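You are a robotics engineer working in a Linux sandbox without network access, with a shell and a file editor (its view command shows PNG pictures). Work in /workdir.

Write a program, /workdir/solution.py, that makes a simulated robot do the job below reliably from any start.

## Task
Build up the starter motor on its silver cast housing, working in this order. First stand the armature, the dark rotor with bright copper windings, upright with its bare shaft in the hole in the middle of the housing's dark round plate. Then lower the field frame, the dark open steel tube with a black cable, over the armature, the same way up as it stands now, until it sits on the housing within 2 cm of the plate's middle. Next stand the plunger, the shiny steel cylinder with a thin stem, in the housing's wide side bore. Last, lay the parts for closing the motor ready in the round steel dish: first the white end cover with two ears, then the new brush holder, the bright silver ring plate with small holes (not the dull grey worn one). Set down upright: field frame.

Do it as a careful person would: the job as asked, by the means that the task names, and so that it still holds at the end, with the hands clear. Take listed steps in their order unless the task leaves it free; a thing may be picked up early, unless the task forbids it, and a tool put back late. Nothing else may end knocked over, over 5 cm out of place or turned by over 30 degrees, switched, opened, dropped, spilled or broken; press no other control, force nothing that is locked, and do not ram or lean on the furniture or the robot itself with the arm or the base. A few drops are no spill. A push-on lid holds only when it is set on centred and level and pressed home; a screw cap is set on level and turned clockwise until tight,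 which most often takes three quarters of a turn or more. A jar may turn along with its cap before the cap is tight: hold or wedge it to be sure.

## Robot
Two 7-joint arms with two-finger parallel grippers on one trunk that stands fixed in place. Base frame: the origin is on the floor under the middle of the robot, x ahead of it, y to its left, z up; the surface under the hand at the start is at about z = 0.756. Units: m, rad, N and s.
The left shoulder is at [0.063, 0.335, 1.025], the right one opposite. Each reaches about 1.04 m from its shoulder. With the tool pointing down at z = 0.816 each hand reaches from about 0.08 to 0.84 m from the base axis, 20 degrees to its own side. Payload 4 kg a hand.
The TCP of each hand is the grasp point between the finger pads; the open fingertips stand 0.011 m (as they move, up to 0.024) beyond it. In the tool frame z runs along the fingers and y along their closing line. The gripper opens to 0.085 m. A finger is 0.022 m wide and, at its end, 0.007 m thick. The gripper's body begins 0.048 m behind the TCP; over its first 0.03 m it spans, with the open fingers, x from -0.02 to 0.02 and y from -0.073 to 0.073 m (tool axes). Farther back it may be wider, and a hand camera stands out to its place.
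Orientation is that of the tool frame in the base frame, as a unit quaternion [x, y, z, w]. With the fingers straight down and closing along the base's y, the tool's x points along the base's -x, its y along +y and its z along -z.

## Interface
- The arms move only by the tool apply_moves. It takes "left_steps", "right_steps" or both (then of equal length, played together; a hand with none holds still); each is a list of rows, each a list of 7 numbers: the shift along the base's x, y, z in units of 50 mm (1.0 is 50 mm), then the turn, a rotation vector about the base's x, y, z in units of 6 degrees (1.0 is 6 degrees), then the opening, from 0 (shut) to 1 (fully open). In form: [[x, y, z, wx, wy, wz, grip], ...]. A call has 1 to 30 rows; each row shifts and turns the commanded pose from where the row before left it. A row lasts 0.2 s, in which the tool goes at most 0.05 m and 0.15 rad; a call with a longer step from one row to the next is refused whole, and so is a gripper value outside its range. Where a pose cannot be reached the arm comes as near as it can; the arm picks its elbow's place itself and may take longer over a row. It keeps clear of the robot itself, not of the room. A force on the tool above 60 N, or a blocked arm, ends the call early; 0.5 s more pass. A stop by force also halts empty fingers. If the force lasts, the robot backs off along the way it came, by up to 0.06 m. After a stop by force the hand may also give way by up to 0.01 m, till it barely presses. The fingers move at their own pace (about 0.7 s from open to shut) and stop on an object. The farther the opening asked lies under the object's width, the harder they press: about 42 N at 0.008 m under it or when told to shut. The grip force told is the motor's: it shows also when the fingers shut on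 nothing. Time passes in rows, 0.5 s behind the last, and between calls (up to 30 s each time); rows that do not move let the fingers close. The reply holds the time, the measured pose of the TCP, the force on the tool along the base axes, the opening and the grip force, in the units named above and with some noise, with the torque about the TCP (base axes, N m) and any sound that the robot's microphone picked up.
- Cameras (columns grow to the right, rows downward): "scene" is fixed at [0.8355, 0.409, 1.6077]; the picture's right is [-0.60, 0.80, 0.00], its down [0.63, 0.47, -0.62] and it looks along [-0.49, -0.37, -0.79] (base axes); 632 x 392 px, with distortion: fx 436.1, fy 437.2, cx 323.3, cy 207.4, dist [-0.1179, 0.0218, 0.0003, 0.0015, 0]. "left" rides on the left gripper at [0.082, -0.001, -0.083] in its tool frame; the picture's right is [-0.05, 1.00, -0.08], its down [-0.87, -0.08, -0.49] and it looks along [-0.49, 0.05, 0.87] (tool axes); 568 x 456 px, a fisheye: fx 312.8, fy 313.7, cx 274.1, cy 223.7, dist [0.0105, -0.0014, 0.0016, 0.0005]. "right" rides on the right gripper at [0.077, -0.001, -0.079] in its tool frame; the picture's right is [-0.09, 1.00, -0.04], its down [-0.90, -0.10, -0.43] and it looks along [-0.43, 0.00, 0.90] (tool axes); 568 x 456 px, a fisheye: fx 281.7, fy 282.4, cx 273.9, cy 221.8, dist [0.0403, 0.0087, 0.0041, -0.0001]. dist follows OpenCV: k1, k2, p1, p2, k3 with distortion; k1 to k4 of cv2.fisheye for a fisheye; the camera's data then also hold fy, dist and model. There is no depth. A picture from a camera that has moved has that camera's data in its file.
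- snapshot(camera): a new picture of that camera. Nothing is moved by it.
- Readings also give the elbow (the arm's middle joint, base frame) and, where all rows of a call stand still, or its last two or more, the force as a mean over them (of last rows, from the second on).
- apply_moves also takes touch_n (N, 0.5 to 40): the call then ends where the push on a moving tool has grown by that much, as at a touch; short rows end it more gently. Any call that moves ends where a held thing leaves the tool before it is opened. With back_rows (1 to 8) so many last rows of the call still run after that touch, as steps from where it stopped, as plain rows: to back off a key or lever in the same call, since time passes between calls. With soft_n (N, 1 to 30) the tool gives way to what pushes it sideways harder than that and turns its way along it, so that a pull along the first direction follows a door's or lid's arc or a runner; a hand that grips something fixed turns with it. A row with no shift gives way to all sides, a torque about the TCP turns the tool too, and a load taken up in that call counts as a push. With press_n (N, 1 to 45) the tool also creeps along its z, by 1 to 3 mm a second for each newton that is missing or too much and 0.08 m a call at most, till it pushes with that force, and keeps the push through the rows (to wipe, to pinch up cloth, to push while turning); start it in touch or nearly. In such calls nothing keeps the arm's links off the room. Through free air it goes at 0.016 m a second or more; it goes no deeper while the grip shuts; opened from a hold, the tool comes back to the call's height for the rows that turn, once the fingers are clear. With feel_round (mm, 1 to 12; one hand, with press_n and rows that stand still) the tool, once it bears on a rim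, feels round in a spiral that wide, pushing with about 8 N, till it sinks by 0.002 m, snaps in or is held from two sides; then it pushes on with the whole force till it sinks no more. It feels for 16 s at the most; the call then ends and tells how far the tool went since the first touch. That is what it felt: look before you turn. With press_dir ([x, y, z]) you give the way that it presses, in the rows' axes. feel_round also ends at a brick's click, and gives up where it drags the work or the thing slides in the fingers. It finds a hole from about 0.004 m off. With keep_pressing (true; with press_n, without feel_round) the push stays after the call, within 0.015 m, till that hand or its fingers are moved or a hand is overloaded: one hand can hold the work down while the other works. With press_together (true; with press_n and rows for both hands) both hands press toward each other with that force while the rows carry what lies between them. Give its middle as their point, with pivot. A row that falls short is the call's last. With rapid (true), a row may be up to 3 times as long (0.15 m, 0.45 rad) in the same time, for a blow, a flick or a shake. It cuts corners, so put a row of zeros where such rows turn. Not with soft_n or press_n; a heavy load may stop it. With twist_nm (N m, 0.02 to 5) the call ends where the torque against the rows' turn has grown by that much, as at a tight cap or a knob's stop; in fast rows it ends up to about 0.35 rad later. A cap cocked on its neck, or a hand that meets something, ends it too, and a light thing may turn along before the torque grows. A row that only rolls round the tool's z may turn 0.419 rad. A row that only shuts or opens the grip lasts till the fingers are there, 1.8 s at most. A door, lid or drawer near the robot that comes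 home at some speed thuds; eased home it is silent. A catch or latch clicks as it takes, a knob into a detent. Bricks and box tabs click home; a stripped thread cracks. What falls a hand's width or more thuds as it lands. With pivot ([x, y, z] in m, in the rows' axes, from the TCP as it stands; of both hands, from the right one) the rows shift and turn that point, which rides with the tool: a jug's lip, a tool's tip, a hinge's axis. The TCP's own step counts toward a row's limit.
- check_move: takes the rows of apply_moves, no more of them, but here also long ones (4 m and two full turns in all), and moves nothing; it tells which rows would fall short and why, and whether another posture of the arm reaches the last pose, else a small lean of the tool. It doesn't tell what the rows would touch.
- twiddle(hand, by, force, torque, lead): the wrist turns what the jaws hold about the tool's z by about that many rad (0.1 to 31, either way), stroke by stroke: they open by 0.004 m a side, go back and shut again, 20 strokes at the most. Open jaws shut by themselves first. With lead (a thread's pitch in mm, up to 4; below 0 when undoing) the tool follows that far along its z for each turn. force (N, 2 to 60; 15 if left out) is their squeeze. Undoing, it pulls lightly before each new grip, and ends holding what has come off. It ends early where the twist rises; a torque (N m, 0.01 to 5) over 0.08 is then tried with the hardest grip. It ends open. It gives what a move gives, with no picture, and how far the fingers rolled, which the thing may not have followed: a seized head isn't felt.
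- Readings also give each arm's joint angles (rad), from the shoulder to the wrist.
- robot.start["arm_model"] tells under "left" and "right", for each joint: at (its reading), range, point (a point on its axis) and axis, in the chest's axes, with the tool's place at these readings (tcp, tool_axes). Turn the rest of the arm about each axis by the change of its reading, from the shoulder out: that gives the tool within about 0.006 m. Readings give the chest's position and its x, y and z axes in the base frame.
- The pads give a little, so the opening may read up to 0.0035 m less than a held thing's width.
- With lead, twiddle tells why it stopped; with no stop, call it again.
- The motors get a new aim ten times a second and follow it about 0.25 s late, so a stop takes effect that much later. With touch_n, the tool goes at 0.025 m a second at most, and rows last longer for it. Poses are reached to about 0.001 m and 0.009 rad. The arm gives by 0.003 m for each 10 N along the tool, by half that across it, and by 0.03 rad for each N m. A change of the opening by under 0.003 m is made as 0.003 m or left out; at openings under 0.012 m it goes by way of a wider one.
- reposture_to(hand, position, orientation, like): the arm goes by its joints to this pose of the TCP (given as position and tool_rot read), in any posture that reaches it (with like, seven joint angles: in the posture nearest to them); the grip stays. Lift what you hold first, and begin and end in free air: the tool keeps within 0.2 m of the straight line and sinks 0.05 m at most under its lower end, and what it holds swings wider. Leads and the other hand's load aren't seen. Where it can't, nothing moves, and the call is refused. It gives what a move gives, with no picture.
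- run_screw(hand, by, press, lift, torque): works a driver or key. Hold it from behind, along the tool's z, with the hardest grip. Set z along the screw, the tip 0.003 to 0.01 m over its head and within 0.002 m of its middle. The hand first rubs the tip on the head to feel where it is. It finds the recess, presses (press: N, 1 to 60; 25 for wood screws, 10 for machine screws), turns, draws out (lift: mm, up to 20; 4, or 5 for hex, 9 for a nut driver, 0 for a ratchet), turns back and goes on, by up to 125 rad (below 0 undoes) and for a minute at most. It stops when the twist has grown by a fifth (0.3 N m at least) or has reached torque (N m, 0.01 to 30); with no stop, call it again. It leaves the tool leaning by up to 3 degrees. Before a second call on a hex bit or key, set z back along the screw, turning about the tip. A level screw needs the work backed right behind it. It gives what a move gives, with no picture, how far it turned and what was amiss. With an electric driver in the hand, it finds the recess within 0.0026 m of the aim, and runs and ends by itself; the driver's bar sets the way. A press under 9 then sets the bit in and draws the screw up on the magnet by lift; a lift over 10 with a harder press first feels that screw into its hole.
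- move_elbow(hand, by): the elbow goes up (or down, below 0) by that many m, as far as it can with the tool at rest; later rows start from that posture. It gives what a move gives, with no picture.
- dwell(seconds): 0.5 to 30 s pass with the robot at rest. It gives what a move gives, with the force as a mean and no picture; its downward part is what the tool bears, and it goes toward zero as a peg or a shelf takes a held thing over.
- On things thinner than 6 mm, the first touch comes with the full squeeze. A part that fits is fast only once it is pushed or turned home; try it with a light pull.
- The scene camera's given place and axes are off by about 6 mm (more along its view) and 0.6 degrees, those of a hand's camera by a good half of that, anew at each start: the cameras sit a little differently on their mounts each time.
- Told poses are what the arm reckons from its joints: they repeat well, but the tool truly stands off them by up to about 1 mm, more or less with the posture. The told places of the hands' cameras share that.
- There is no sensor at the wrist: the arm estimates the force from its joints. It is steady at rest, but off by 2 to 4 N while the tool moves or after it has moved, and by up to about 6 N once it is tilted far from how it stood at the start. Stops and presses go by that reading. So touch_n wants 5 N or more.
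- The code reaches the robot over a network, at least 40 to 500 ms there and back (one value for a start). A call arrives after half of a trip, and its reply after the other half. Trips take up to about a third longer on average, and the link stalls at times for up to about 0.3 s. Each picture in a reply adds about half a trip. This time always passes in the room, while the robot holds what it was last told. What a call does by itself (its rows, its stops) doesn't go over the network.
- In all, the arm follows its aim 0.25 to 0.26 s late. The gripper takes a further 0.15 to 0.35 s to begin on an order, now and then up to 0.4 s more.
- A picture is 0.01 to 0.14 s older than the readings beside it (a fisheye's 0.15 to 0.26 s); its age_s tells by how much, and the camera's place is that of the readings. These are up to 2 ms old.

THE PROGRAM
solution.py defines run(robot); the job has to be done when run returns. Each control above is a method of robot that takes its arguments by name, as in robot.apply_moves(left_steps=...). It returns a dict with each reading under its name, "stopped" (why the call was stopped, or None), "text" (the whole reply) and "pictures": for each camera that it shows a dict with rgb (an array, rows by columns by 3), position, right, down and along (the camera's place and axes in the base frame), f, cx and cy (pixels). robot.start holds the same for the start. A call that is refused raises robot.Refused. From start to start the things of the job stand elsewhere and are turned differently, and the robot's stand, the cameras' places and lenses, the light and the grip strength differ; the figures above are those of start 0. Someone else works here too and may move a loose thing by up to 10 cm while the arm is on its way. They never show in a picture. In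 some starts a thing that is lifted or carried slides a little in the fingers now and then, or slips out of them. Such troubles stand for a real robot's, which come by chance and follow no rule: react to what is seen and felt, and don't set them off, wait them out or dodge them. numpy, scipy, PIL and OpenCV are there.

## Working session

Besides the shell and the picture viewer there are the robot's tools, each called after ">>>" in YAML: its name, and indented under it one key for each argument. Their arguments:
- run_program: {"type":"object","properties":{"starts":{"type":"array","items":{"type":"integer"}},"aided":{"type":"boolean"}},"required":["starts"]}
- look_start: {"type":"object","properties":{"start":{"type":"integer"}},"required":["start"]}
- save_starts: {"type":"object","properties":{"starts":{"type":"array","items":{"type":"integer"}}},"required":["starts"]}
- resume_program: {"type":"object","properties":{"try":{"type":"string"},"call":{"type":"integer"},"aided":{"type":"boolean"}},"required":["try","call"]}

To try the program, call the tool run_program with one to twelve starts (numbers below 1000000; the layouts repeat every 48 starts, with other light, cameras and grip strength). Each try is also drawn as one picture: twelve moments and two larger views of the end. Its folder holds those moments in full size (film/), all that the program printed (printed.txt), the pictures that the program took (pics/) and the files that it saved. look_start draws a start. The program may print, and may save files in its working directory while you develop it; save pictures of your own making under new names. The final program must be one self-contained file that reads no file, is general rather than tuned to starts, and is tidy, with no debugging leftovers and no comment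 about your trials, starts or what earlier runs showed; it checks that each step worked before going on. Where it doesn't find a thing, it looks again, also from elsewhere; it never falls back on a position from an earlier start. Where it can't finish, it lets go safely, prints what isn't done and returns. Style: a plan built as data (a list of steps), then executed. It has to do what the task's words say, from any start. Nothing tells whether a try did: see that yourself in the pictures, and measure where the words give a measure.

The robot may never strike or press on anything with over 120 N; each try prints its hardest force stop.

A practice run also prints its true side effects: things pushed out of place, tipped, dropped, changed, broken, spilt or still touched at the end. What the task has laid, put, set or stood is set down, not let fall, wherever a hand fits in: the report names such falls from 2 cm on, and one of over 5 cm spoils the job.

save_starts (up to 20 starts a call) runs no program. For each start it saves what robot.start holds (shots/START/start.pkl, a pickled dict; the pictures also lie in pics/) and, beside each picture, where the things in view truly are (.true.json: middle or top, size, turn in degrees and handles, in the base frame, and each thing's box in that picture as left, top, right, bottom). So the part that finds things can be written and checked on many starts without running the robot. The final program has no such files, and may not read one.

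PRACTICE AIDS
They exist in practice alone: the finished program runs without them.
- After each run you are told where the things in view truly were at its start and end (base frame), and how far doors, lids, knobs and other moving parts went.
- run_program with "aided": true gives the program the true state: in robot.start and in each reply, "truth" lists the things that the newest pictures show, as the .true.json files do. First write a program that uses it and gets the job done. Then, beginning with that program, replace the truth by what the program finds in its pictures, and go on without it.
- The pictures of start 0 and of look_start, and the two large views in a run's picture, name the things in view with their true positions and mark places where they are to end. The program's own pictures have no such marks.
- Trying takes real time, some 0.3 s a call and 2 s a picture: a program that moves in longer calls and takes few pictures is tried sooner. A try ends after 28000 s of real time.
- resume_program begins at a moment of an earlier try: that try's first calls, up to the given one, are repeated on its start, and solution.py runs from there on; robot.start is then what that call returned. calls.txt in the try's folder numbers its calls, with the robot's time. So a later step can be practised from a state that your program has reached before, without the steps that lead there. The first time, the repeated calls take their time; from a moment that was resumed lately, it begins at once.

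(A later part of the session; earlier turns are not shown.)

```bash
cd /workdir/dev && cat p9_debug.py && for f in build.sh sum.sh moves.sh pecks.sh resume.sh ed.py mock.py lib.py smoke.py; do echo "=== $f"; cat $f; done; ls /workdir /workdir/dev
```

```text
# ---- development logging
import pickle, time as _time, traceback
np.set_printoptions(precision=1, suppress=True, linewidth=200)
_LOG = open('log.txt', 'w'); _D = {'views': [], 'job': None}
def _log(*a):
    j = _D['job']; print(f"{j.hands[0].readings['t']:6.1f}" if j else '', *a, file=_LOG, flush=True)
def _p(p): return f"{p.at*1000} z{p.z*57.3} x{bearing(p.axes[:,0]):.0f}"
_N = {'armature': 'armature', 'field frame': 'field frame', 'plunger': 'solenoid plunger', 'end cover': 'end cover', 'brush holder': 'brush holder', 'dish': 'steel parts dish', 'housing': 'field frame seat', 'side bore': 'drive housing'}
def _truth(*shapes):
    T = {t['name']: t for t in _D['job'].hands[0].readings.get('truth', [])}
    for s in shapes:
        if _N[s.name] in T: _log('      TRUTH', *[v for k, v in T[_N[s.name]].items() if k in ('name', 'centre', 'top', 'yaw', 'tilt', 'foot_top_z')])
def _wrap(owner, name, after=None, before=None):
    f = getattr(owner, name, None) if owner else globals().get(name)
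    if f is None: return
    def g(*a, **k):
        if before: before(*a, **k)
        t = _time.process_time(); r = f(*a, **k); _D['dt'] = _time.process_time() - t
        if after: after(r, *a, **k)
        return r
    setattr(owner, name, g) if owner else globals().__setitem__(name, g)
_FITS = []
def _shares(shape):
    s = sorted((round(q, 2) for sh, q in _FITS if sh is shape), reverse=True)[:6]; _FITS.clear(); return s
def _look(v, h):
    v.n = len(_D['views']); j = _D['job']
    _D['views'].append((v, {s.name: (p.at, p.axes) for s, p in j.scene.others()}))
    _log('   look', v.n, h.side)
def _play(r, h, rows, **k):
    snd = [h.readings.pop(x) for x in list(h.readings) if 'sound' in x or 'heard' in x]
    _log('      ', h.side[0], len(rows), 'T' if k else ' ', _p(h.pose), 'F', h.read('wrist_force'), f'w{h.width*1000:.1f} e{length(h.joints(h.pose)[0]-h.read("elbow"))*100:.0f}/{(h.read("elbow")[2]-.756)*100:.0f}', ('foot ' + _p(h.pose @ h.hold)) if h.part else '', ('touch' if 'as was asked' in r else r) if r else '', *snd)
_wrap(Job, '__init__', lambda r, j, robot: _D.update(job=j))
_wrap(None, 'fit', lambda r, sh, *a, **k: _FITS.append((sh, r[1])))
_wrap(None, 'adjust_bundle', lambda r, V: _log('bundle', len(r[1]), r[0][:7].mean(0)*1000, r[0][7:].mean(0)*1000))
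_wrap(Hand, 'look', _look)
_wrap(Hand, 'play', _play)
_wrap(Hand, 'reaches', lambda r, h, *g: r or _log('   NOREACH', h.side, _p(g[-1]), h.strain(g[-1])*100))
_wrap(Scene, 'route', lambda r, s, h, g, *a: r or _log('   NOROUTE', h.side, _p(g)))
_wrap(Job, 'survey', lambda r, j: _log('bench', j.scene.bench))
_wrap(Job, 'search', None, lambda j, sh, *a: _log('SEARCH', sh.name))
_wrap(Job, 'confirm', lambda r, j, sh, *a: (_log('   confirm', sh.name, _shares(sh), (j.scene.places[sh].at - _D['b'].at)*1000), _truth(sh)), lambda j, sh, *a: (_FITS.clear(), _D.update(b=j.scene.places[sh])))
_wrap(Job, 'measure_hold', lambda r, j, h, v: (_log('   hold', _p(_D['b']), '->', _p(h.hold), _shares(h.part)), _truth(h.part)), lambda j, h, v: (_FITS.clear(), _D.update(b=h.hold)))
_wrap(Job, 'sight', lambda r, j, st, h: st.pilot and _log('   pilot', h.load.at*1000 - (h.pose @ _D['h']).at*1000, _shares(SHAFT), 'seat', j.scene.places[PLATE].at*1000))
_wrap(Job, 'measure_hold', lambda r, j, h, v: _D.update(h=h.hold))
_wrap(Hand, 'unwind', lambda r, h: _log('   look unwind', h.side, _D['q'].astype(int), np.degrees(h.read('joint angles')).astype(int)), lambda h: _D.update(q=np.degrees(h.read('joint angles'))))
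_wrap(Scene, 'settle', lambda r, s, sh, *a, **k: (_log('settle', sh.name, r and _p(s.places[sh]), _shares(sh), f"{_D['dt']:.1f}s"), _truth(sh)), lambda *a, **k: _FITS.clear())
_wrap(Step, 'error', lambda r, st, pl: r < 6 and _log('ERROR', st.part.name, round(r, 2)))
def _save(j, st):
    n = PLAN.index(st); _log('STEP', n, st.part.name, 'call', _D['calls'])
    pickle.dump(dict(bench=j.scene.bench, free=j.scene.free, places={s.name: (p.at, p.axes) for s, p in j.scene.others()}, corr=[(h.correction.at, h.correction.axes) for h in j.hands], model=j.hands[0].readings['arm_model'], t=j.hands[0].readings['t']), open(f'state{n}.pkl', 'wb'))
_wrap(Job, 'carry_out', None, _save)
_wrap(Job, 'choose_grip', lambda r, j, st: _log('GRIP', st.part.name, r[0].side, r[1].height, r[1].pitch, _p(j.scene.places[st.part] @ r[2]), f"{_D['dt']:.1f}s"))
_wrap(Trouble, '__init__', lambda r, e, *a: _log('TROUBLE', *a, [round(q, 2) for _, q in _FITS[-1:]]))
_run = run
class _Counted:
    def __init__(s, r): s._r = r; _D['calls'] = 0
    def __getattr__(s, n):
        f = getattr(s._r, n)
        if n in ('start', 'Refused'): return f
        def g(**k): _D['calls'] += 1; return f(**k)
        return g
def run(robot):
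    try:
        _run(_Counted(robot))
    except Exception:
        _log(traceback.format_exc()); print(traceback.format_exc()[-600:])
    finally:
        _log('END')
        pickle.dump({'bench': _D['job'].scene.bench, 'views': [(v.side, v.pose.at, v.pose.axes, np.packbits(v.clear > .5), pl) for v, pl in _D['views']]}, open('views.pkl', 'wb'))
=== build.sh
#!/bin/sh
cd /workdir/dev
cat p1_core.py p2_vision.py p3_arms.py p4_job.py $1 $2 > /workdir/solution.py
python3 -c "exec(open('/workdir/solution.py').read().split('# ---- development')[0])" && wc -l /workdir/solution.py
=== sum.sh
#!/bin/sh
# sum.sh RUN_startS : key lines
grep -v '^ *[0-9.]* *[lr] ' /workdir/runs/$1/log.txt | awk '/bench/{p=1} p' | grep -v "look${2:-\\|TRUTH}" | sed 's/  */ /g; s/\[ /[/g' | cut -c1-150
=== moves.sh
#!/bin/sh
# moves.sh RUN t0 t1
awk -v a=$2 -v b=$3 '$1>=a && $1<=b' /workdir/runs/$1/log.txt | sed 's/  */ /g; s/\[ /[/g; s/ \([lr] [0-9]* T*\) *\[.* F\(.*foot\)/ \1 F\2/' | cut -c1-150
=== pecks.sh
#!/bin/sh
awk '/STEP 0/{p=1} /STEP 1/{p=0} p' /workdir/runs/$1/log.txt | grep 'pilot\|touch\|hold \|TRUTH arm\|TROUBLE' | sed 's/  */ /g; s/\[ /[/g; s/ [lr] [0-9]* T .* F/ F/; s/ w[0-9].*foot//' | cut -c1-130
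=== resume.sh
#!/bin/sh
# resume.sh RUN step laststep
cd /workdir/dev; ./build.sh p9_debug.py x_resume.py; echo "_STATE, _LAST = '/workdir/runs/$1/state$2.pkl', $3" >> ../solution.py; grep "STEP $2" ../runs/$1/log.txt
=== ed.py
def sub(f,*pairs):
    s=open('/workdir/dev/'+f).read()
    for a,b in zip(pairs[::2],pairs[1::2]):
        if isinstance(a,tuple):
            assert s.count(a[0])==1,(s.count(a[0]),a[0]);i=s.index(a[0]);j=s.index(a[1],i) if a[1] else len(s);s=s[:i]+b+s[j:]
        else:
            assert s.count(a)==1,(s.count(a),a);s=s.replace(a,b)
    open('/workdir/dev/'+f,'w').write(s)
=== mock.py
from lib import *
class Robot:
    class Refused(Exception): pass
    def __init__(s,start): s.start=start;s.r={k:v for k,v in start.items() if k!='pictures'}
    def check_move(s,**k): return {}
    reposture_to=check_move
    def apply_moves(s,left_steps=None,right_steps=None,**k):
        side='left' if left_steps else 'right'
        for row in left_steps or right_steps:
            assert length(row[:3])<=1 and length(row[3:6])*6<=8.59,row
            s.r[side+'_position']=np.array(s.r[side+'_position'])+.05*np.array(row[:3])
            s.r[side+'_tool_rot']=(Rotation.from_rotvec(np.array(row[3:6])*6,degrees=True)*Rotation.from_quat(s.r[side+'_tool_rot'])).as_quat()
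            s.r[side+'_gripper_width']=min(row[6]*.085+.004,.085);s.r['t']+=.2
        h=s.hands[side=='right'];s.r[side+'_elbow']=h.joints(Pose(s.r[side+'_position'],Rotation.from_quat(s.r[side+'_tool_rot']).as_matrix()))[0]
        return dict(s.r)
def world(s):
    T=truth(s)
    if s+48<60:
        for k,v in truth(s+48).items(): T.setdefault(k,v)
    job=Job(Robot(load(s)));job.hands[0].robot.hands=job.hands;sc=job.scene;b=sc.bench=T['drive housing']['foot_top_z'][0]
    at=lambda n:np.array([*T[n].get('centre',T[n].get('top'))[:2],b])
    hy=T['drive housing']['yaw']
    pl=at('drive housing')+.0496*heading(hy+21.6)
    sc.note(PLATE,Pose(pl));sc.note(BORE,Pose(pl+.115*heading(hy+202.2)))
    fy=T['field frame']['yaw'];f=at('field frame')-.009*heading(fy)
    cy=fy-24
    sc.note(FRAME,Pose(f,turn(UP,cy)));sc.note(ARMATURE,Pose(at('armature')))
    sc.note(COVER,Pose(at('end cover'),turn(UP,T['end cover']['yaw'])));sc.note(HOLDER,Pose(at('brush holder')))
    sc.note(DISH,Pose(at('steel parts dish') if 'steel parts dish' in T else np.array([.37,.42,b])))
    ax=turn(UP,T['solenoid plunger']['yaw']+90)@turn([0,1,0],-90)
    sc.note(PLUNGER,Pose(at('solenoid plunger')+.0113*UP-.05*ax[:,2],ax))
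    for h in job.hands: h.look=lambda:None
    return job
def desc(p): return f"{bearing(p.axes[:,0]):4.0f}/{angle_between(p.z,-UP):2.0f}"
if __name__=='__main__':
  for s in map(int,sys.argv[1:]):
    if 'drive housing' not in truth(s): continue
    job=world(s);sc=job.scene;out=f'{s:2d}';t0=time.time()
    for h in job.hands: h.go(h.home)
    try:
        for st in PLAN:
            job.withdraw(*job.hands)
            h,g,tool=job.choose_grip(st);p=sc.places[st.part]@tool
            c=sc.cost(h,p,g.opening,(st.part,));h.opening=g.opening
            job.travel(h,p.shifted(HOVER));h.go(p);h.part,h.hold,h.grip=st.part,tool.inverse(),g;sc.places.pop(st.part);h.set_opening(g.width*MM)
            c2,spin=job.placings(st,h,h.hold,g.opening)[0];goal=st.goal(sc.places[st.seat],spin)
            out+=f" | {h.side[0]}{g.pitch:3d} {desc(p)} {c:.1f}>{desc(goal@tool)} {c2:.1f}"
            if st.part is FRAME: out+=f" c{bearing(goal.axes[:,0]):4.0f} t{h.strain(p,16.5)[3]*39:.0f}/{h.strain(goal@tool,16.5)[3]*39:.0f}"
            job.travel(h,(goal@tool).shifted((st.stroke+12)*MM*UP));h.claims=[goal@tool,(goal@tool).shifted(HOVER)]
            if st.close_fit:
                job.watch(h.other,(h.load.at+goal.at)/2,h.pose.axes[:,1],-h.pose.axes[:,1]);out+=f" w{desc(h.other.pose)}"
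            h.go(goal@tool)
            if st.close_fit: out+=f" g{sc.room(h.other,h.other.pose)*100:.0f}"
            job.release(h);sc.note(st.part,goal)
        job.withdraw(*job.hands)
    except Trouble as e: out+=' TROUBLE '+str(e)
    print(out,f'{time.time()-t0:.0f}s',flush=True)
def restore(run,n):
    s=int(run.split('start')[1]);S=pickle.load(open(f'{rundir(run)}/state{n}.pkl','rb'))
    job=Job(Robot(load(s%48)));job.hands[0].robot.hands=job.hands;sc=job.scene
    sc.bench,sc.free,sc.places=S['bench'],S['free'],{BY[k]:Pose(*p) for k,p in S['places'].items()}
    for h in job.hands: h.look=lambda:None;h.go(h.home)
    return job
=== lib.py
from common import *
exec(''.join(open(f'/workdir/dev/{n}.py').read() for n in('p1_core','p2_vision','p3_arms','p4_job')))
import time,sys
np.set_printoptions(precision=1,suppress=True,linewidth=200)
BY={s.name:s for s in SHAPES}
def rundir(run): return '/workdir/runs/'+run if '_' in str(run) else glob.glob(f'/workdir/runs/{int(run):03d}_*')[0]
def picfile(f,corr=None):
    side=f[:-4].split('_')[-1]
    p=json.load(open(f[:-4]+'.json'));p['rgb']=cv2.imread(f)[...,::-1]
    return View(p,side,corr[side] if corr else None)
def pic(run,n,corr=None): return picfile(glob.glob(f'{rundir(run)}/pics/{n:03d}_*.png')[0],corr)
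def views(run,sel=None):
    d=rundir(run);D=pickle.load(open(d+'/views.pkl','rb'))
    F=sorted((f for f in glob.glob(d+'/pics/*.png') if not os.path.basename(f).startswith('000_')),key=lambda f:int(os.path.basename(f).split('_')[0]));out=[]
    for n in (range(len(D['views'])) if sel is None else sel):
        side,at,axes,bits,pl=D['views'][n];v=picfile(F[n]);assert v.side==side
        v.pose=Pose(at,axes);v.clear=np.unpackbits(bits)[:v.clear.size].reshape(v.clear.shape).astype(np.float32);v.places={BY[k]:Pose(*p) for k,p in pl.items()};v.n=n;v.bench=D['bench'];out.append(v)
    return out
def P_(p): return f"{p.at*1000} z{p.z*57.3} x{bearing(p.axes[:,0]):.0f}"
def overlay(v,items,k=3,half=None,others=(),gam=.7,at=None):
    im=cv2.resize((255*(v.rgb/255)**gam*(1-(1-v.clear[...,None])*[0,.25,.25])).astype(np.uint8),None,fx=k,fy=k,interpolation=cv2.INTER_CUBIC)
    for sh,pose in items:
        pts,_,_,tone=outline(sh,pose,v.pose.at);ok=in_sight(pts,v,[*items,*others])
        for p,t in zip(v.project(pts)[ok],tone[ok]): cv2.circle(im,tuple(np.round((p+.5)*k-.5).astype(int).tolist()),1 if k>1 else 0,{1:(0,255,0),-1:(255,0,0),0:(0,200,255)}[int(t)],-1)
    if half:
        c=np.round(v.project(items[0][1].along(items[0][0].height*.6) if at is None else at)*k).astype(int);im=np.pad(im,((half*k,)*2,(half*k,)*2,(0,0)));c=np.clip(c,0,[v.rgb.shape[1]*k,v.rgb.shape[0]*k]);im=im[c[1]:c[1]+2*half*k,c[0]:c[0]+2*half*k].copy()
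    cv2.putText(im,f"{getattr(v,'n','')} {v.side}",(5,16),0,.5,(255,255,0),2)
    return im
=== smoke.py
# runs /workdir/solution.py on a fake robot with recorded pictures
import sys,os,glob,json,pickle,runpy,numpy as np,cv2
from scipy.spatial.transform import Rotation
D='/workdir/runs/'+(sys.argv[1] if len(sys.argv)>1 else '009_start0')
P=[(f,json.load(open(f[:-4]+'.json'))) for f in sorted(glob.glob(D+'/pics/*.png'))]
os.makedirs('/tmp/smoke',exist_ok=True);os.chdir('/tmp/smoke')
class Robot:
    class Refused(Exception): pass
    def __init__(s):
        s.start=pickle.load(open('/workdir/shots/0/start.pkl','rb'));s.r={k:v for k,v in s.start.items() if k!='pictures'};s.o={'left':.085,'right':.085};s.i=0
    def check_move(s,**k): json.dumps(k);return {}
    reposture_to=check_move
    def move_elbow(s,hand,by): return {**s.r,'stopped':None}
    def snapshot(s,camera):
        at=np.array(s.r[camera+'_position'])+Rotation.from_quat(s.r[camera+'_tool_rot']).apply([.08,0,-.08])
        s.i=min((i for i,(f,p) in enumerate(P) if camera in f),key=lambda i:np.linalg.norm(P[i][1]['position']-at)+.004*abs(i-s.i))
        f,p=P[s.i];return {**s.r,'pictures':{camera:{**p,'rgb':cv2.imread(f)[...,::-1]}}}
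    def apply_moves(s,left_steps=None,right_steps=None,**k):
        side='left' if left_steps else 'right';stop=None;json.dumps([left_steps,right_steps,k])
        for n,row in enumerate(left_steps or right_steps):
            assert np.linalg.norm(row[:3])<=1 and np.linalg.norm(row[3:6])*6<=8.59 and 0<=row[6]<=1,row
            s.r[side+'_position']=np.array(s.r[side+'_position'])+.05*np.array(row[:3])
            s.r[side+'_tool_rot']=(Rotation.from_rotvec(np.array(row[3:6])*6,degrees=True)*Rotation.from_quat(s.r[side+'_tool_rot'])).as_quat()
            o=row[6]*.085
            if abs(o-s.o[side])>1e-6: s.r[side+'_gripper_width']=o+(.015 if abs(s.o[side]-o-.021)<1e-4 else 0)
            s.o[side]=o;s.r['t']+=.2
            if k.get('touch_n') and abs(row[2])<.03 and n==4: stop='as was asked';break
        s.r[side+'_elbow']=[.15,.335 if side=='left' else -.335,1.43]
        return {**s.r,'stopped':stop}
runpy.run_path('/workdir/solution.py')['run'](Robot())
/workdir:
dev
pics
runs
shots
solution.py
start0
view

/workdir/dev:
build.sh
c6.pkl
common.py
d6.pkl
d7.pkl
e.py
ed.py
explore1.py
explore2.py
explore3.py
lib.py
mock.py
moves.sh
old
p1_core.py
p2_vision.py
p3_arms.py
p4_job.py
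p9_debug.py
pecks.sh
resume.sh
sheet.py
show.py
smoke.py
sum.sh
surveys.pkl
t1.py
t10.py
t11.py
t12.py
t13.py
t14.py
t15.py
t15a.py
t16.py
t2.py
t3.py
t4.py
t5.py
t6.py
t7.py
t8.py
t9.py
x_block.py
x_feel.py
x_q.py
x_resume.py
```

```bash
cd /workdir/dev && ./sum.sh 020_start0 | head -90
```

```text
 57.8 bench 0.7563906881604844
 57.8 STEP 0 armature call 34
 81.8 GRIP armature right 184 0 [484.7 -311.2 953.3] z[0. 0. -57.3] x0 1.1s
 86.5 confirm armature [0.72] [0.2 -0.6 0. ]
 109.2 confirm housing [0.8] [-0.2 0.1 -0. ]
 109.2 hold [0.1 1.4 197.4] z[-0.2 -0.3 -57.3] x0 -> [0.6 1.1 197.7] z[-0.4 -0.3 -57.3] x0 [0.77, 0.76, 0.65, 0.52, 0.48, 0.47]
 109.2 pilot [-0. 0. 0.] [0.64] seat [552.7 -91.4 756.4]
 133.8 settle armature [552.9 -90.2 794.7] z[-0.2 -0.9 57.3] x15 [0.64, 0.39, 0.39, 0.37, 0.34, 0.32] 0.3s
 133.8 ERROR armature 0.24
 133.8 STEP 1 field frame call 66
 143.9 GRIP field frame left 105 -48 [555. 148.8 864. ] z[-27.4 -32.6 -38.3] x-130 0.4s
 149.7 confirm field frame [0.69] [0.3 1. -0. ]
 177.5 confirm housing [0.56] [-0.1 -0.9 -0. ]
 177.5 hold [-78.7 0.5 74.9] z[42.5 -0.1 -38.5] x61 -> [-53.1 0.7 97.6] z[27.5 -0.1 -50.3] x54 [0.69, 0.69, 0.68, 0.59, 0.53, 0.53]
 184.1 confirm housing [0.69] [0.2 0.1 0. ]
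 184.1 hold [-53.1 0.7 97.6] z[27.5 -0.1 -50.3] x54 -> [-56.1 0.9 97.1] z[28.9 -0.1 -49.5] x54 [0.59, 0.58, 0.54, 0.5, 0.49, 0.48]
 236.2 settle field frame [550.6 -88.3 838.6] z[0.4 -1.9 57.3] x-75 [0.7, 0.48, 0.48, 0.43, 0.43, 0.42] 0.3s
 236.2 ERROR field frame 0.46
 236.2 STEP 2 plunger call 122
 246.7 GRIP plunger left 69 -55 [401.5 -204.1 784.5] z[32.5 4.6 -46.9] x-172 0.1s
 253.4 confirm plunger [0.6] [-0.4 -0.5 0. ]
 281.0 confirm side bore [0.83] [-1. -0.5 0. ]
 281.0 hold [-57. 0.4 60.7] z[46.9 -0.1 -33. ] x-0 -> [-55.5 0.4 58.8] z[47.2 -0.1 -32.5] x-0 [0.82, 0.81, 0.8, 0.8, 0.63, 0.61]
 295.3 settle plunger [506. 12.7 774. ] z[-14.1 -2.5 55.5] x15 [0.64, 0.6, 0.57, 0.54, 0.51, 0.5] 0.3s
 295.3 ERROR plunger 2.42
 308.6 GRIP plunger left 69 -45 [470.5 5. 852.1] z[47.8 12.2 -29.1] x17 0.2s
 314.6 confirm plunger [0.73] [-0.7 -3.8 -0. ]
 334.1 confirm side bore [0.7] [0.9 -0.5 0. ]
 334.1 hold [-49.6 0.1 71.2] z[40.6 -0.2 -40.4] x-0 -> [-50.6 0.3 66.5] z[42.3 -0.2 -38.6] x-0 [0.73, 0.63, 0.62, 0.59, 0.57, 0.55]
 336.5 confirm side bore [0.79] [-0.5 0.2 0. ]
 336.5 hold [-50.6 0.3 66.5] z[42.3 -0.2 -38.6] x-0 -> [-51.2 0.3 65.3] z[43.7 -0.2 -37.1] x-0 [0.75, 0.73, 0.73, 0.58, 0.58, 0.54]
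 350.7 settle plunger [502.9 15.1 778.4] z[-11.2 -9.2 55.4] x14 [0.58, 0.56, 0.51, 0.5, 0.48, 0.47] 0.3s
 350.7 ERROR plunger 2.45
 361.4 GRIP plunger left 69 -45 [471.6 -2.3 856.7] z[46.1 16.3 -29.8] x6 0.2s
 367.0 confirm plunger [0.7] [-3.1 2.4 0. ]
 386.6 confirm side bore [0.8] [-0.4 0.2 0. ]
 386.6 hold [-49.3 0.3 70.8] z[40.7 -0.1 -40.3] x-0 -> [-53.7 0.3 71.8] z[42.6 -0.1 -38.4] x-0 [0.78, 0.72, 0.67, 0.65, 0.63, 0.55]
 406.4 settle plunger [493.8 4.6 775.2] z[9.6 9.6 55.7] x14 [0.73, 0.61, 0.53, 0.53, 0.51, 0.5] 0.3s
 406.4 ERROR plunger 2.28
 406.4 STEP 3 end cover call 218
 417.0 GRIP end cover left 31 0 [562.7 299.9 803.9] z[0. -0. -57.3] x9 0.3s
 421.7 confirm end cover [0.85] [-0.1 -0.8 0. ]
 438.6 confirm dish [0.67] [-0.1 -0.3 0. ]
 438.6 hold [-0.4 -0.7 47.5] z[0.2 0.2 -57.3] x-90 -> [-0.2 -0.2 47.3] z[-0.6 0.2 -57.3] x-90 [0.77, 0.77, 0.4, 0.39, 0.38, 0.38]
 452.3 settle end cover [397.1 358.3 769.8] z[0.2 0.1 57.3] x45 [0.83, 0.81, 0.81, 0.81, 0.81, 0.81] 1.0s
 452.3 ERROR end cover 0.09
 452.3 STEP 4 brush holder call 244
 457.0 GRIP brush holder left 17 0 [388.3 121.5 774.9] z[-0. 0. -57.3] x-30 1.2s
 463.0 confirm brush holder [0.95] [-0.9 -0.2 0. ]
 478.9 confirm dish [0.75] [-1.1 0.6 0. ]
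 478.9 hold [-0.5 -0.6 18.8] z[0.2 0.3 -57.3] x-30 -> [0.2 -0.1 17.5] z[0.3 0.3 -57.3] x-30 [0.89, 0.47, 0.43, 0.43, 0.42, 0.42]
 491.6 settle brush holder [418. 323.1 792.3] z[15.1 -29.1 47. ] x-24 [0.93, 0.91, 0.91, 0.91, 0.91, 0.91] 0.7s
 491.6 ERROR brush holder 0.2
 496.6 END
```

```bash
cd /workdir/dev && ./moves.sh 020_start0 143 237 | grep -v TRUTH; echo; ./moves.sh 020_start0 281 296
```

```text
 143.9 l 20 [392.8 535. 1134.8] z[-0.1 -0.3 -57.3] x0 F [-1. -2. 0.] w85.3 e0/68 
 143.9 look unwind left [-31 10 0 78 0 91 32] [-31 10 0 78 0 91 32]
 143.9 GRIP field frame left 105 -48 [555. 148.8 864. ] z[-27.4 -32.6 -38.3] x-130 0.4s
 149.7 l 23 [554.8 147.4 929.7] z[-27.1 -32.8 -38.4] x-130 F [0.2 1.1 3.3] w85.3 e10/47 
 149.7 look 19 left
 149.7 confirm field frame [0.69] [0.3 1. -0. ]
 151.4 l 5 [555.3 149.9 913. ] z[-27.3 -32.8 -38.2] x-130 F [-0.8 1.1 2.6] w85.3 e10/46 
 154.6 l 13 T [554.9 150.1 862.6] z[-27.7 -32.5 -38.2] x-130 F [-1.1 1.8 4.2] w85.3 e10/44 
 155.8 l 3 [555.1 149.4 864.9] z[-27.3 -32.5 -38.5] x-130 F [0.2 2.4 2.1] w85.3 e10/44 
 157.2 l 4 [555.1 149.4 864.8] z[-27.3 -32.5 -38.5] x-130 F [0.2 2.4 2.1] w85.3 e10/44 
 159.0 l 4 [555.4 149.5 865. ] z[-27.2 -32.6 -38.5] x-130 F [0.3 2.2 1.8] w77.9 e10/44 
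 162.3 l 10  F [0.9 0.6 -15.3] w77.9 e10/46 foot [553.4 147.4 785.7] z[-0.1 -0.1 57.3] x180 
 172.7 l 40  F [-1.9 -0.6 -17.1] w76.8 e0/67 foot [553.3 -90.5 1031.7] z[0.2 -0.5 57.3] x-75 
 177.5 r 17 [466.9 -245.2 1064.9] z[27.1 46.6 -19.5] x61 F [-0.1 -2. -1.8] w85.3 e2/67 
 177.5 look 20 left
 177.5 look 21 right
 177.5 confirm housing [0.56] [-0.1 -0.9 -0. ]
 177.5 hold [-78.7 0.5 74.9] z[42.5 -0.1 -38.5] x61 -> [-53.1 0.7 97.6] z[27.5 -0.1 -50.3] x54 [0.69, 0.69, 0.68, 0.59, 0.53, 0.53]
 180.9 l 8  F [-2.1 0.3 -15.4] w76.8 e1/64 foot [552.6 -93.7 1018.2] z[0. 0.2 57.3] x-75 
 182.9 l 3  F [-1.6 -0.5 -15.7] w76.8 e1/64 foot [552.3 -91.4 1017.7] z[0. 0.2 57.3] x-75 
 184.1 l 3  F [-1.6 0.1 -14.8] w76.8 e1/64 foot [552.7 -92.7 1017.9] z[-0.1 0.2 57.3] x-75 
 184.1 look 22 left
 184.1 look 23 right
 184.1 confirm housing [0.69] [0.2 0.1 0. ]
 184.1 hold [-53.1 0.7 97.6] z[27.5 -0.1 -50.3] x54 -> [-56.1 0.9 97.1] z[28.9 -0.1 -49.5] x54 [0.59, 0.58, 0.54, 0.5, 0.49, 0.48]
 186.4 l 3  F [-1.8 0.2 -17.3] w76.8 e1/64 foot [552.7 -92.2 1018.9] z[0.4 0.1 57.3] x-75 
 192.8 l 44 T F [-2.8 -0.4 -14.9] w76.8 e1/64 foot [551.9 -91.8 907.6] z[0.2 -0.1 57.3] x-75 touch
 195.1 l 5  F [-3.6 0.4 -16.5] w76.8 e1/64 foot [553.6 -93. 912.2] z[0. 0.3 57.3] x-75 
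 196.3 l 3  F [-1.7 1.7 -16.1] w76.8 e1/64 foot [551.9 -91. 912.2] z[0.1 -0.2 57.3] x-75 
 197.5 l 3  F [-1.6 1.7 -16.1] w76.8 e1/64 foot [552.1 -91.5 912.5] z[-0. -0. 57.3] x-75 
 201.7 l 18 T F [-1.8 0.5 -14.6] w76.8 e1/62 foot [551.8 -91.5 844.2] z[-0. -0. 57.3] x-75 
 203.7 l 12 T F [-0.3 0.3 -10. ] w76.8 e1/62 foot [551.9 -92.1 843.3] z[-0.1 0.1 57.3] x-75 touch
 205.3 l 5  F [-1.9 -0.3 -17. ] w76.8 e1/62 foot [551.6 -91.3 844.3] z[0.2 -0.2 57.3] x-75 
 206.5 l 3  F [-2.8 -0.1 -16.4] w76.8 e1/62 foot [553.3 -94. 844.2] z[-0.2 0.2 57.3] x-75 
 207.7 l 3  F [-2.4 -0.3 -16.5] w76.8 e1/62 foot [553.1 -93.1 843.7] z[-0.1 0.2 57.3] x-75 
 209.6 l 12 T F [-0.7 0.4 -11.4] w76.8 e1/62 foot [552. -93.2 843.1] z[0.3 0.1 57.3] x-75 touch
 211.2 l 5  F [-1.9 0.7 -15.8] w76.8 e0/62 foot [553.2 -92.8 843.9] z[-0.3 0. 57.3] x-75 
 212.4 l 3  F [-2.8 -0.3 -15.6] w76.8 e1/62 foot [553.2 -92.2 843.6] z[-0. 0.1 57.3] x-75 
 213.6 l 3  F [-3.2 -1.8 -16.2] w76.8 e1/62 foot [552.9 -91.7 844.1] z[0. 0.2 57.3] x-75 
 214.8 l 3  F [-3.4 -1.8 -16.3] w76.8 e1/62 foot [552.9 -91.7 844.1] z[0. 0.2 57.3] x-75 
 216.0 l 3  F [-4.3 -1.1 -15.5] w76.8 e1/62 foot [552.9 -91.7 844.1] z[0.1 0.1 57.3] x-75 
 217.2 l 3  F [-4.3 -2.1 -16.7] w76.8 e1/62 foot [553.4 -91.5 844.1] z[0.3 0.2 57.3] x-75 
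 219.2 l 12 T F [-2.1 -2.2 -10.3] w76.8 e1/62 foot [554.2 -92.5 843. ] z[0.4 0.2 57.3] x-75 touch
 220.8 l 5  F [-3.3 -3.3 -15.6] w76.8 e1/62 foot [553.2 -91.4 843. ] z[0.4 0.2 57.3] x-75 
 222.4 l 5  F [-4.5 -2.8 -16.6] w76.8 e1/62 foot [553.6 -92. 847.8] z[0.5 0.2 57.3] x-75 
 223.8 l 4  F [-1.6 0.2 -16.7] w76.8 e0/62 foot [554.3 -91.4 848.7] z[-0.4 -0.4 57.3] x-75 
 225.2 l 4  F [-0.9 0.2 -16.4] w76.8 e0/62 foot [551.3 -92.8 849.3] z[-0.4 -0.4 57.3] x-75 
 226.2 l 2 T F [0.1 0.2 -14.5] w76.8 e0/62 foot [551.1 -92.7 844.6] z[-0.4 -0.4 57.3] x-75 
 228.9 l 12 T F [0.8 0.6 -9.9] w76.8 e0/62 foot [551.4 -92.8 839.2] z[-0.4 -0.2 57.3] x-75 touch
 232.0 l 4 [550. -91.9 947.3] z[26.7 -12.2 -49.2] x-25 F [-2.3 -0.2 1.2] w80.9 e0/62 
 233.8 l 4 [550. -91.9 947.3] z[26.6 -12.1 -49.3] x-25 F [-2.2 -0.3 1.1] w85.3 e0/62 
 236.2 l 9 [550.4 -92.7 1012.2] z[26.7 -12.2 -49.2] x-25 F [-1.6 1. -1.2] w85.3 e1/64 
 236.2 look 24 left
 236.2 look 25 right
 236.2 settle field frame [550.6 -88.3 838.6] z[0.4 -1.9 57.3] x-75 [0.7, 0.48, 0.48, 0.43, 0.43, 0.42] 0.3s
 236.2 ERROR field frame 0.46
 236.2 STEP 2 plunger call 122

 281.0 r 17 [495.4 -177.7 1046.4] z[0. 19.6 -53.8] x-90 F [1.7 -1.1 3. ] w85.3 e1/67 
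 281.0 look 27 left
 281.0 look 28 right
 281.0 confirm side bore [0.83] [-1. -0.5 0. ]
 281.0 TRUTH drive housing [0.53, -0.048, 0.799] -84.0 0 [0.756, 0.842]
 281.0 hold [-57. 0.4 60.7] z[46.9 -0.1 -33. ] x-0 -> [-55.5 0.4 58.8] z[47.2 -0.1 -32.5] x-0 [0.82, 0.81, 0.8, 0.8, 0.63, 0.61]
 281.0 TRUTH solenoid plunger [0.499, 0.01, 0.905] 15.0 1 [0.855, 0.955]
 283.3 l 5  F [-2.7 -0.7 -1.7] w22.4 e6/60 foot [497.3 9.9 842.1] z[0.5 0.1 57.3] x15 
 287.1 l 16 T F [-2.4 -0.6 -0.6] w22.4 e7/56 foot [497. 9.6 780.1] z[0.5 0.2 57.3] x15 
 289.3 l 12 T F [-2.4 -0.9 0.6] w22.4 e8/55 foot [497.6 10. 776.4] z[-0. 0. 57.3] x15 touch
 291.1 l 4 [481.2 5.9 855.6] z[45.2 12.4 -32.9] x16 F [-2.6 -1.2 -0.6] w26.9 e8/55 
 292.9 l 4 [481.2 5.9 855.6] z[45.2 12.4 -32.9] x16 F [-2.5 -1.4 -0.5] w50.7 e8/55 
 295.3 l 9 [481.1 5.6 919.8] z[45.2 12.4 -32.9] x16 F [-4.4 -0.8 -2.1] w50.7 e6/60 
 295.3 look 29 left
 295.3 look 30 right
 295.3 settle plunger [506. 12.7 774. ] z[-14.1 -2.5 55.5] x15 [0.64, 0.6, 0.57, 0.54, 0.51, 0.5] 0.3s
 295.3 TRUTH solenoid plunger [0.492, 0.008, 0.823] 16.0 13 [0.772, 0.875]
 295.3 ERROR plunger 2.42
```

```bash
cd /workdir/runs && ls; for r in 0*_start*; do if [ -f $r/log.txt ] && grep -q 'STEP 2' $r/log.txt; then echo "== $r"; awk '/STEP 2/{p=1} /STEP 3/{p=0} p' $r/log.txt | grep 'touch\|TRUTH sol\|GRIP\|TRUTH drive' | sed 's/  */ /g; s/\[ /[/g' | cut -c1-170 | head -9; fi; done
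```

```text
004_start0
005_start0
006_start0
007_start0
008_start0
009_start0
009_start16
009_start21
009_start3
010_start3
011_start3
012_start3
013_start0
013_start2
013_start21
013_start26
013_start3
013_start5
014_start2
014_start21
015_start21
016_start2
016_start21
017_start21
018_start21
019_start21
020_start0
020_start21
020_start25
== 014_start2
 378.4 GRIP plunger left 69 -55 [429.7 -257.6 784.5] z[32.8 -2.1 -46.9] x176 0.1s
 385.6 TRUTH solenoid plunger [0.46, -0.261, 0.767] -94.0 90 [0.755, 0.778]
 412.3 TRUTH drive housing [0.588, -0.13, 0.798] -95.0 0 [0.755, 0.841]
 412.3 TRUTH solenoid plunger [0.569, -0.067, 0.902] -14.0 1 [0.851, 0.952]
 427.9 l 12 T [551.2 -61.9 857.7] z[45. -12.4 -33.2] x-15 F [-0.5 -0.3 -1.5] w22.6 e19/51 foot [567.4 -67. 770.6] z[0.1 0.2 57.3] x-15 touch
 434.1 TRUTH solenoid plunger [0.567, -0.067, 0.824] -14.0 0 [0.774, 0.875]
== 016_start2
 354.1 GRIP plunger left 69 -55 [429.8 -257.4 784.7] z[32.8 -2.1 -46.9] x176 0.1s
 361.3 TRUTH solenoid plunger [0.46, -0.261, 0.767] -94.0 90 [0.755, 0.778]
 388.3 TRUTH drive housing [0.588, -0.13, 0.798] -95.0 0 [0.755, 0.841]
 388.3 TRUTH solenoid plunger [0.568, -0.067, 0.901] -15.0 1 [0.851, 0.952]
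 403.3 l 12 T [550.1 -63.1 858.2] z[46. -12.2 -31.9] x-16 F [-0.1 0.6 -0.3] w22.6 e0/57 foot [567.1 -67.6 773.3] z[0. 0.1 57.3] x-15 touch
 409.5 TRUTH solenoid plunger [0.574, -0.067, 0.823] -4.0 13 [0.771, 0.875]
 420.7 GRIP plunger left 69 -45 [567.7 -61.1 859.3] z[28.6 -10.9 -48.4] x-12 0.2s
 425.8 TRUTH solenoid plunger [0.574, -0.067, 0.823] -4.0 13 [0.771, 0.875]
 446.3 TRUTH drive housing [0.588, -0.13, 0.798] -95.0 0 [0.755, 0.841]
== 016_start21
 424.8 GRIP plunger left 69 55 [426.6 -297.7 788.7] z[32.8 -2.5 -46.9] x-4 0.4s
 432.6 TRUTH solenoid plunger [0.457, -0.3, 0.772] -95.0 90 [0.761, 0.784]
 460.9 TRUTH drive housing [0.587, -0.172, 0.804] -97.0 0 [0.761, 0.847]
 460.9 TRUTH solenoid plunger [0.57, -0.109, 0.908] -90.0 1 [0.858, 0.959]
 469.6 l 12 T [570.3 -93.7 861.3] z[-0.1 -46.4 -33.6] x90 F [-0.4 1.2 0.5] w22.4 e28/36 foot [569.8 -109.6 779.9] z[0.1 -0.3 57.3] x-90 touch
 475.8 TRUTH solenoid plunger [0.569, -0.11, 0.83] -90.0 0 [0.78, 0.88]
== 020_start0
 246.7 GRIP plunger left 69 -55 [401.5 -204.1 784.5] z[32.5 4.6 -46.9] x-172 0.1s
 253.4 TRUTH solenoid plunger [0.431, -0.201, 0.767] -83.0 90 [0.756, 0.778]
 281.0 TRUTH drive housing [0.53, -0.048, 0.799] -84.0 0 [0.756, 0.842]
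 281.0 TRUTH solenoid plunger [0.499, 0.01, 0.905] 15.0 1 [0.855, 0.955]
 289.3 l 12 T [481.1 5.8 855.5] z[45.5 12.6 -32.5] x15 F [-2.4 -0.9 0.6] w22.4 e8/55 foot [497.6 10. 776.4] z[-0. 0. 57.3] x15 touch
 295.3 TRUTH solenoid plunger [0.492, 0.008, 0.823] 16.0 13 [0.772, 0.875]
 308.6 GRIP plunger left 69 -45 [470.5 5. 852.1] z[47.8 12.2 -29.1] x17 0.2s
 314.6 TRUTH solenoid plunger [0.492, 0.008, 0.823] 16.0 13 [0.772, 0.875]
 334.1 TRUTH drive housing [0.53, -0.048, 0.799] -84.0 0 [0.756, 0.842]
== 020_start25
 221.5 GRIP plunger left 69 -55 [428.4 -261. 788. ] z[32.8 -1.1 -46.9] x178 0.1s
 228.6 TRUTH solenoid plunger [0.458, -0.262, 0.771] -92.0 90 [0.76, 0.782]
 257.3 TRUTH drive housing [0.582, -0.127, 0.803] -94.0 0 [0.76, 0.846]
 257.3 TRUTH solenoid plunger [0.56, -0.066, 0.907] -14.0 1 [0.856, 0.957]
 271.8 l 11 T [542.2 -61.5 860.4] z[46. -12.7 -31.7] x-15 F [-1.2 -0.3 3.5] w22.5 e0/57 foot [560.5 -66.9 779.4] z[-0.5 0.4 57.3] x-15 touch
 277.8 TRUTH solenoid plunger [0.554, -0.065, 0.828] -10.0 13 [0.776, 0.879]
 289.3 GRIP plunger left 69 -45 [531.9 -61.6 857.2] z[46.6 -10.7 -31.6] x-19 0.1s
 295.6 TRUTH solenoid plunger [0.554, -0.065, 0.828] -10.0 13 [0.776, 0.879]
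 315.6 TRUTH drive housing [0.582, -0.127, 0.803] -94.0 0 [0.76, 0.846]
```

```bash
cd /workdir/dev && tail -22 ../runs/020_start25/log.txt | sed 's/  */ /g; s/\[ /[/g' | cut -c1-170; ./pecks.sh 020_start25; ./pecks.sh 020_start21; cat x_resume.py; tail -3 ../runs/020_start25/calls.txt | cut -c1-400
```

```text
 492.7 l 4 [500.7 30.9 779.1] z[0.4 -0.3 -57.3] x-15 F [-0.4 -1.7 1.2] w81.3 e5/55 
 494.7 l 4 [500.7 30.9 779.4] z[0.4 -0.3 -57.3] x-15 F [-0.2 -1.4 1. ] w74.8 e5/55 
 497.3 l 10 [500.6 30.8 809. ] z[0.4 -0.3 -57.3] x-15 F [-0.4 0.4 -2.5] w74.8 e5/56 foot [500.4 30.7 789.5] z[0. 0. 57.3] x-0 
 501.2 l 16 [580.4 190.1 869.3] z[-15.2 25.9 -48.8] x-60 F [-0.4 0.7 -2.5] w74.8 e4/47 foot [575. 199.1 852.9] z[15.3 -26.4 48.5] x-42 
 501.2 look 43 left
 501.2 confirm dish [0.65] [-0.5 -0.1 -0. ]
 501.2 TRUTH steel parts dish [0.564, 0.219, 0.781] 78.0 0 [0.76, 0.802]
 501.2 hold [-0.3 0.1 19.5] z[0.5 0.2 -57.3] x-15 -> [-0.1 0.2 18.9] z[0.5 0.2 -57.3] x-15 [0.89, 0.49, 0.43, 0.43, 0.42, 0.41]
 501.2 TRUTH brush holder [0.578, 0.195, 0.861] 43.0 32 [0.828, 0.894]
 503.0 l 5 [580.7 191.9 856.8] z[-15.2 25.8 -48.9] x-60 F [2.3 1.4 0.8] w74.8 e4/47 foot [575.5 200.4 840.7] z[15.2 -26.3 48.6] x-42 
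 505.6 l 10 T [580.8 192. 817.9] z[-15.2 25.9 -48.8] x-60 F [1. 0.6 0.2] w74.8 e4/45 foot [575.6 200.5 801.8] z[15.2 -26.4 48.5] x-42 
 508.2 l 12 T [581.6 191. 811.3] z[-15.2 25.9 -48.8] x-60 F [2.1 0.7 1.7] w74.8 e4/44 foot [576.4 199.5 795.2] z[15.2 -26.4 48.5] x-42 touch
 510.0 l 4 [581.3 191.7 811.2] z[-15.2 25.9 -48.8] x-60 F [1.3 0.6 1.3] w78.8 e4/44 
 511.7 l 4 [581.3 191.7 811.2] z[-15.2 25.9 -48.8] x-60 F [1.1 0.6 1.3] w85.3 e4/44 
 514.1 l 9 [581.2 191.8 875.6] z[-15.2 25.9 -48.8] x-60 F [1. 1. -2.5] w85.3 e4/47 
 514.1 look 44 left
 514.1 settle brush holder [575.8 199.6 795. ] z[16.3 -26.3 48.2] x-43 [0.93, 0.93, 0.93, 0.92, 0.92, 0.92] 0.8s
 514.1 TRUTH brush holder [0.579, 0.196, 0.803] 43.0 34 [0.769, 0.836]
 514.1 ERROR brush holder 0.07
 514.1 NOREACH left [390. 535.3 1134.8] z[0. 0. -57.3] x0 [32.6 79.7 18.9 33.6]
 514.1 TROUBLE the left arm has no free way []
 514.1 END
 83.7 TRUTH armature [0.54, -0.336, 0.865] 139.0 0 [0.76, 0.971]
 105.9 hold [0.4 1.4 197.8] z[0. -0.3 -57.3] x0 -> [0.4 1.1 197.8] z[-0.1 -0.2 -57.3] x0 [0.75, 0.59, 0.57, 0.52, 0.52, 0.49]
 105.9 TRUTH armature [0.597, -0.175, 0.965] 139.0 0 [0.859, 1.07]
 105.9 pilot [0. 0. 0.] [0.0] seat [596.7 -175.3 759.9]
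 119.0 F [-0.7 1.5 -7.6] [595.2 -173.1 841.5] z[5.4 -9.3 56.3] x0 touch
 128.6 F [-0.2 2.4 -7.1] [597.8 -178.4 800.1] z[-0.2 0.6 57.3] x-0 touch
 134.4 TRUTH armature [0.597, -0.176, 0.905] 138.0 0 [0.8, 1.011]
 88.7 TRUTH armature [0.41, -0.451, 0.867] -151.0 0 [0.761, 0.972]
 102.1 TROUBLE the armature has slipped from the fingers []
 122.2 TRUTH armature [0.41, -0.452, 0.867] -150.0 0 [0.761, 0.972]
 131.6 TRUTH armature [0.41, -0.452, 0.867] -150.0 0 [0.761, 0.972]
 155.4 hold [-0.1 0.1 197.6] z[0. 0. -57.3] x-15 -> [0.3 0.1 199. ] z[-0.4 -0. -57.3] x-15 [0.7, 0.68, 0.58, 0.52, 0.46, 0.45]
 155.4 TRUTH armature [0.6, -0.219, 0.967] -120.0 1 [0.861, 1.073]
 155.4 pilot [0. 0. 0.] [0.0] seat [599.7 -220.5 761.2]
 171.9 F [0. -1.1 -8. ] [598.4 -219.7 841.7] z[0.3 -0.1 57.3] x30 touch
 173.5 hold [0.3 0.1 199. ] z[-0.4 -0. -57.3] x-15 -> [0.2 0.2 198.3] z[-0.2 -0. -57.3] x-15 [0.68, 0.54, 0.53, 0.49, 0.48, 0.45]
 173.5 TRUTH armature [0.6, -0.22, 0.953] -120.0 0 [0.848, 1.059]
 173.5 pilot [0. 0. 0.] [0.0] seat [599.7 -220.6 761.2]
 186.9 F [-1.1 0.6 -9. ] [598.3 -218.9 842.5] z[5.8 -9. 56.3] x30 touch
 197.1 F [-0.4 1.6 -9.7] [600.4 -221.4 800.4] z[-0.2 0.2 57.3] x30 touch
 202.9 TRUTH armature [0.6, -0.22, 0.907] -120.0 0 [0.801, 1.012]

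def _resume(robot):
    S = pickle.load(open(_STATE, 'rb')); n = int(_STATE[-5])
    robot.start['arm_model'] = S['model']
    robot.start['pictures'] = {s: robot.snapshot(camera=s)['pictures'][s] for s in ('left','right')}
    by = {s.name: s for s in SHAPES}
    def survey(j):
        j.scene.bench, j.scene.free = S['bench'], S['free']
        j.scene.places = {by[k]: Pose(*p) for k, p in S['places'].items()}
        for h, c in zip(j.hands, S['corr']): h.correction = Pose(*c)
        _log('bench', j.scene.bench)
    Job.survey = survey
    del PLAN[_LAST + 1:]
    _run0(robot)
_run0, _run = _run, _resume
276 514.1 s apply_moves
277 514.2 s snapshot
278 515.2 s check_move
```

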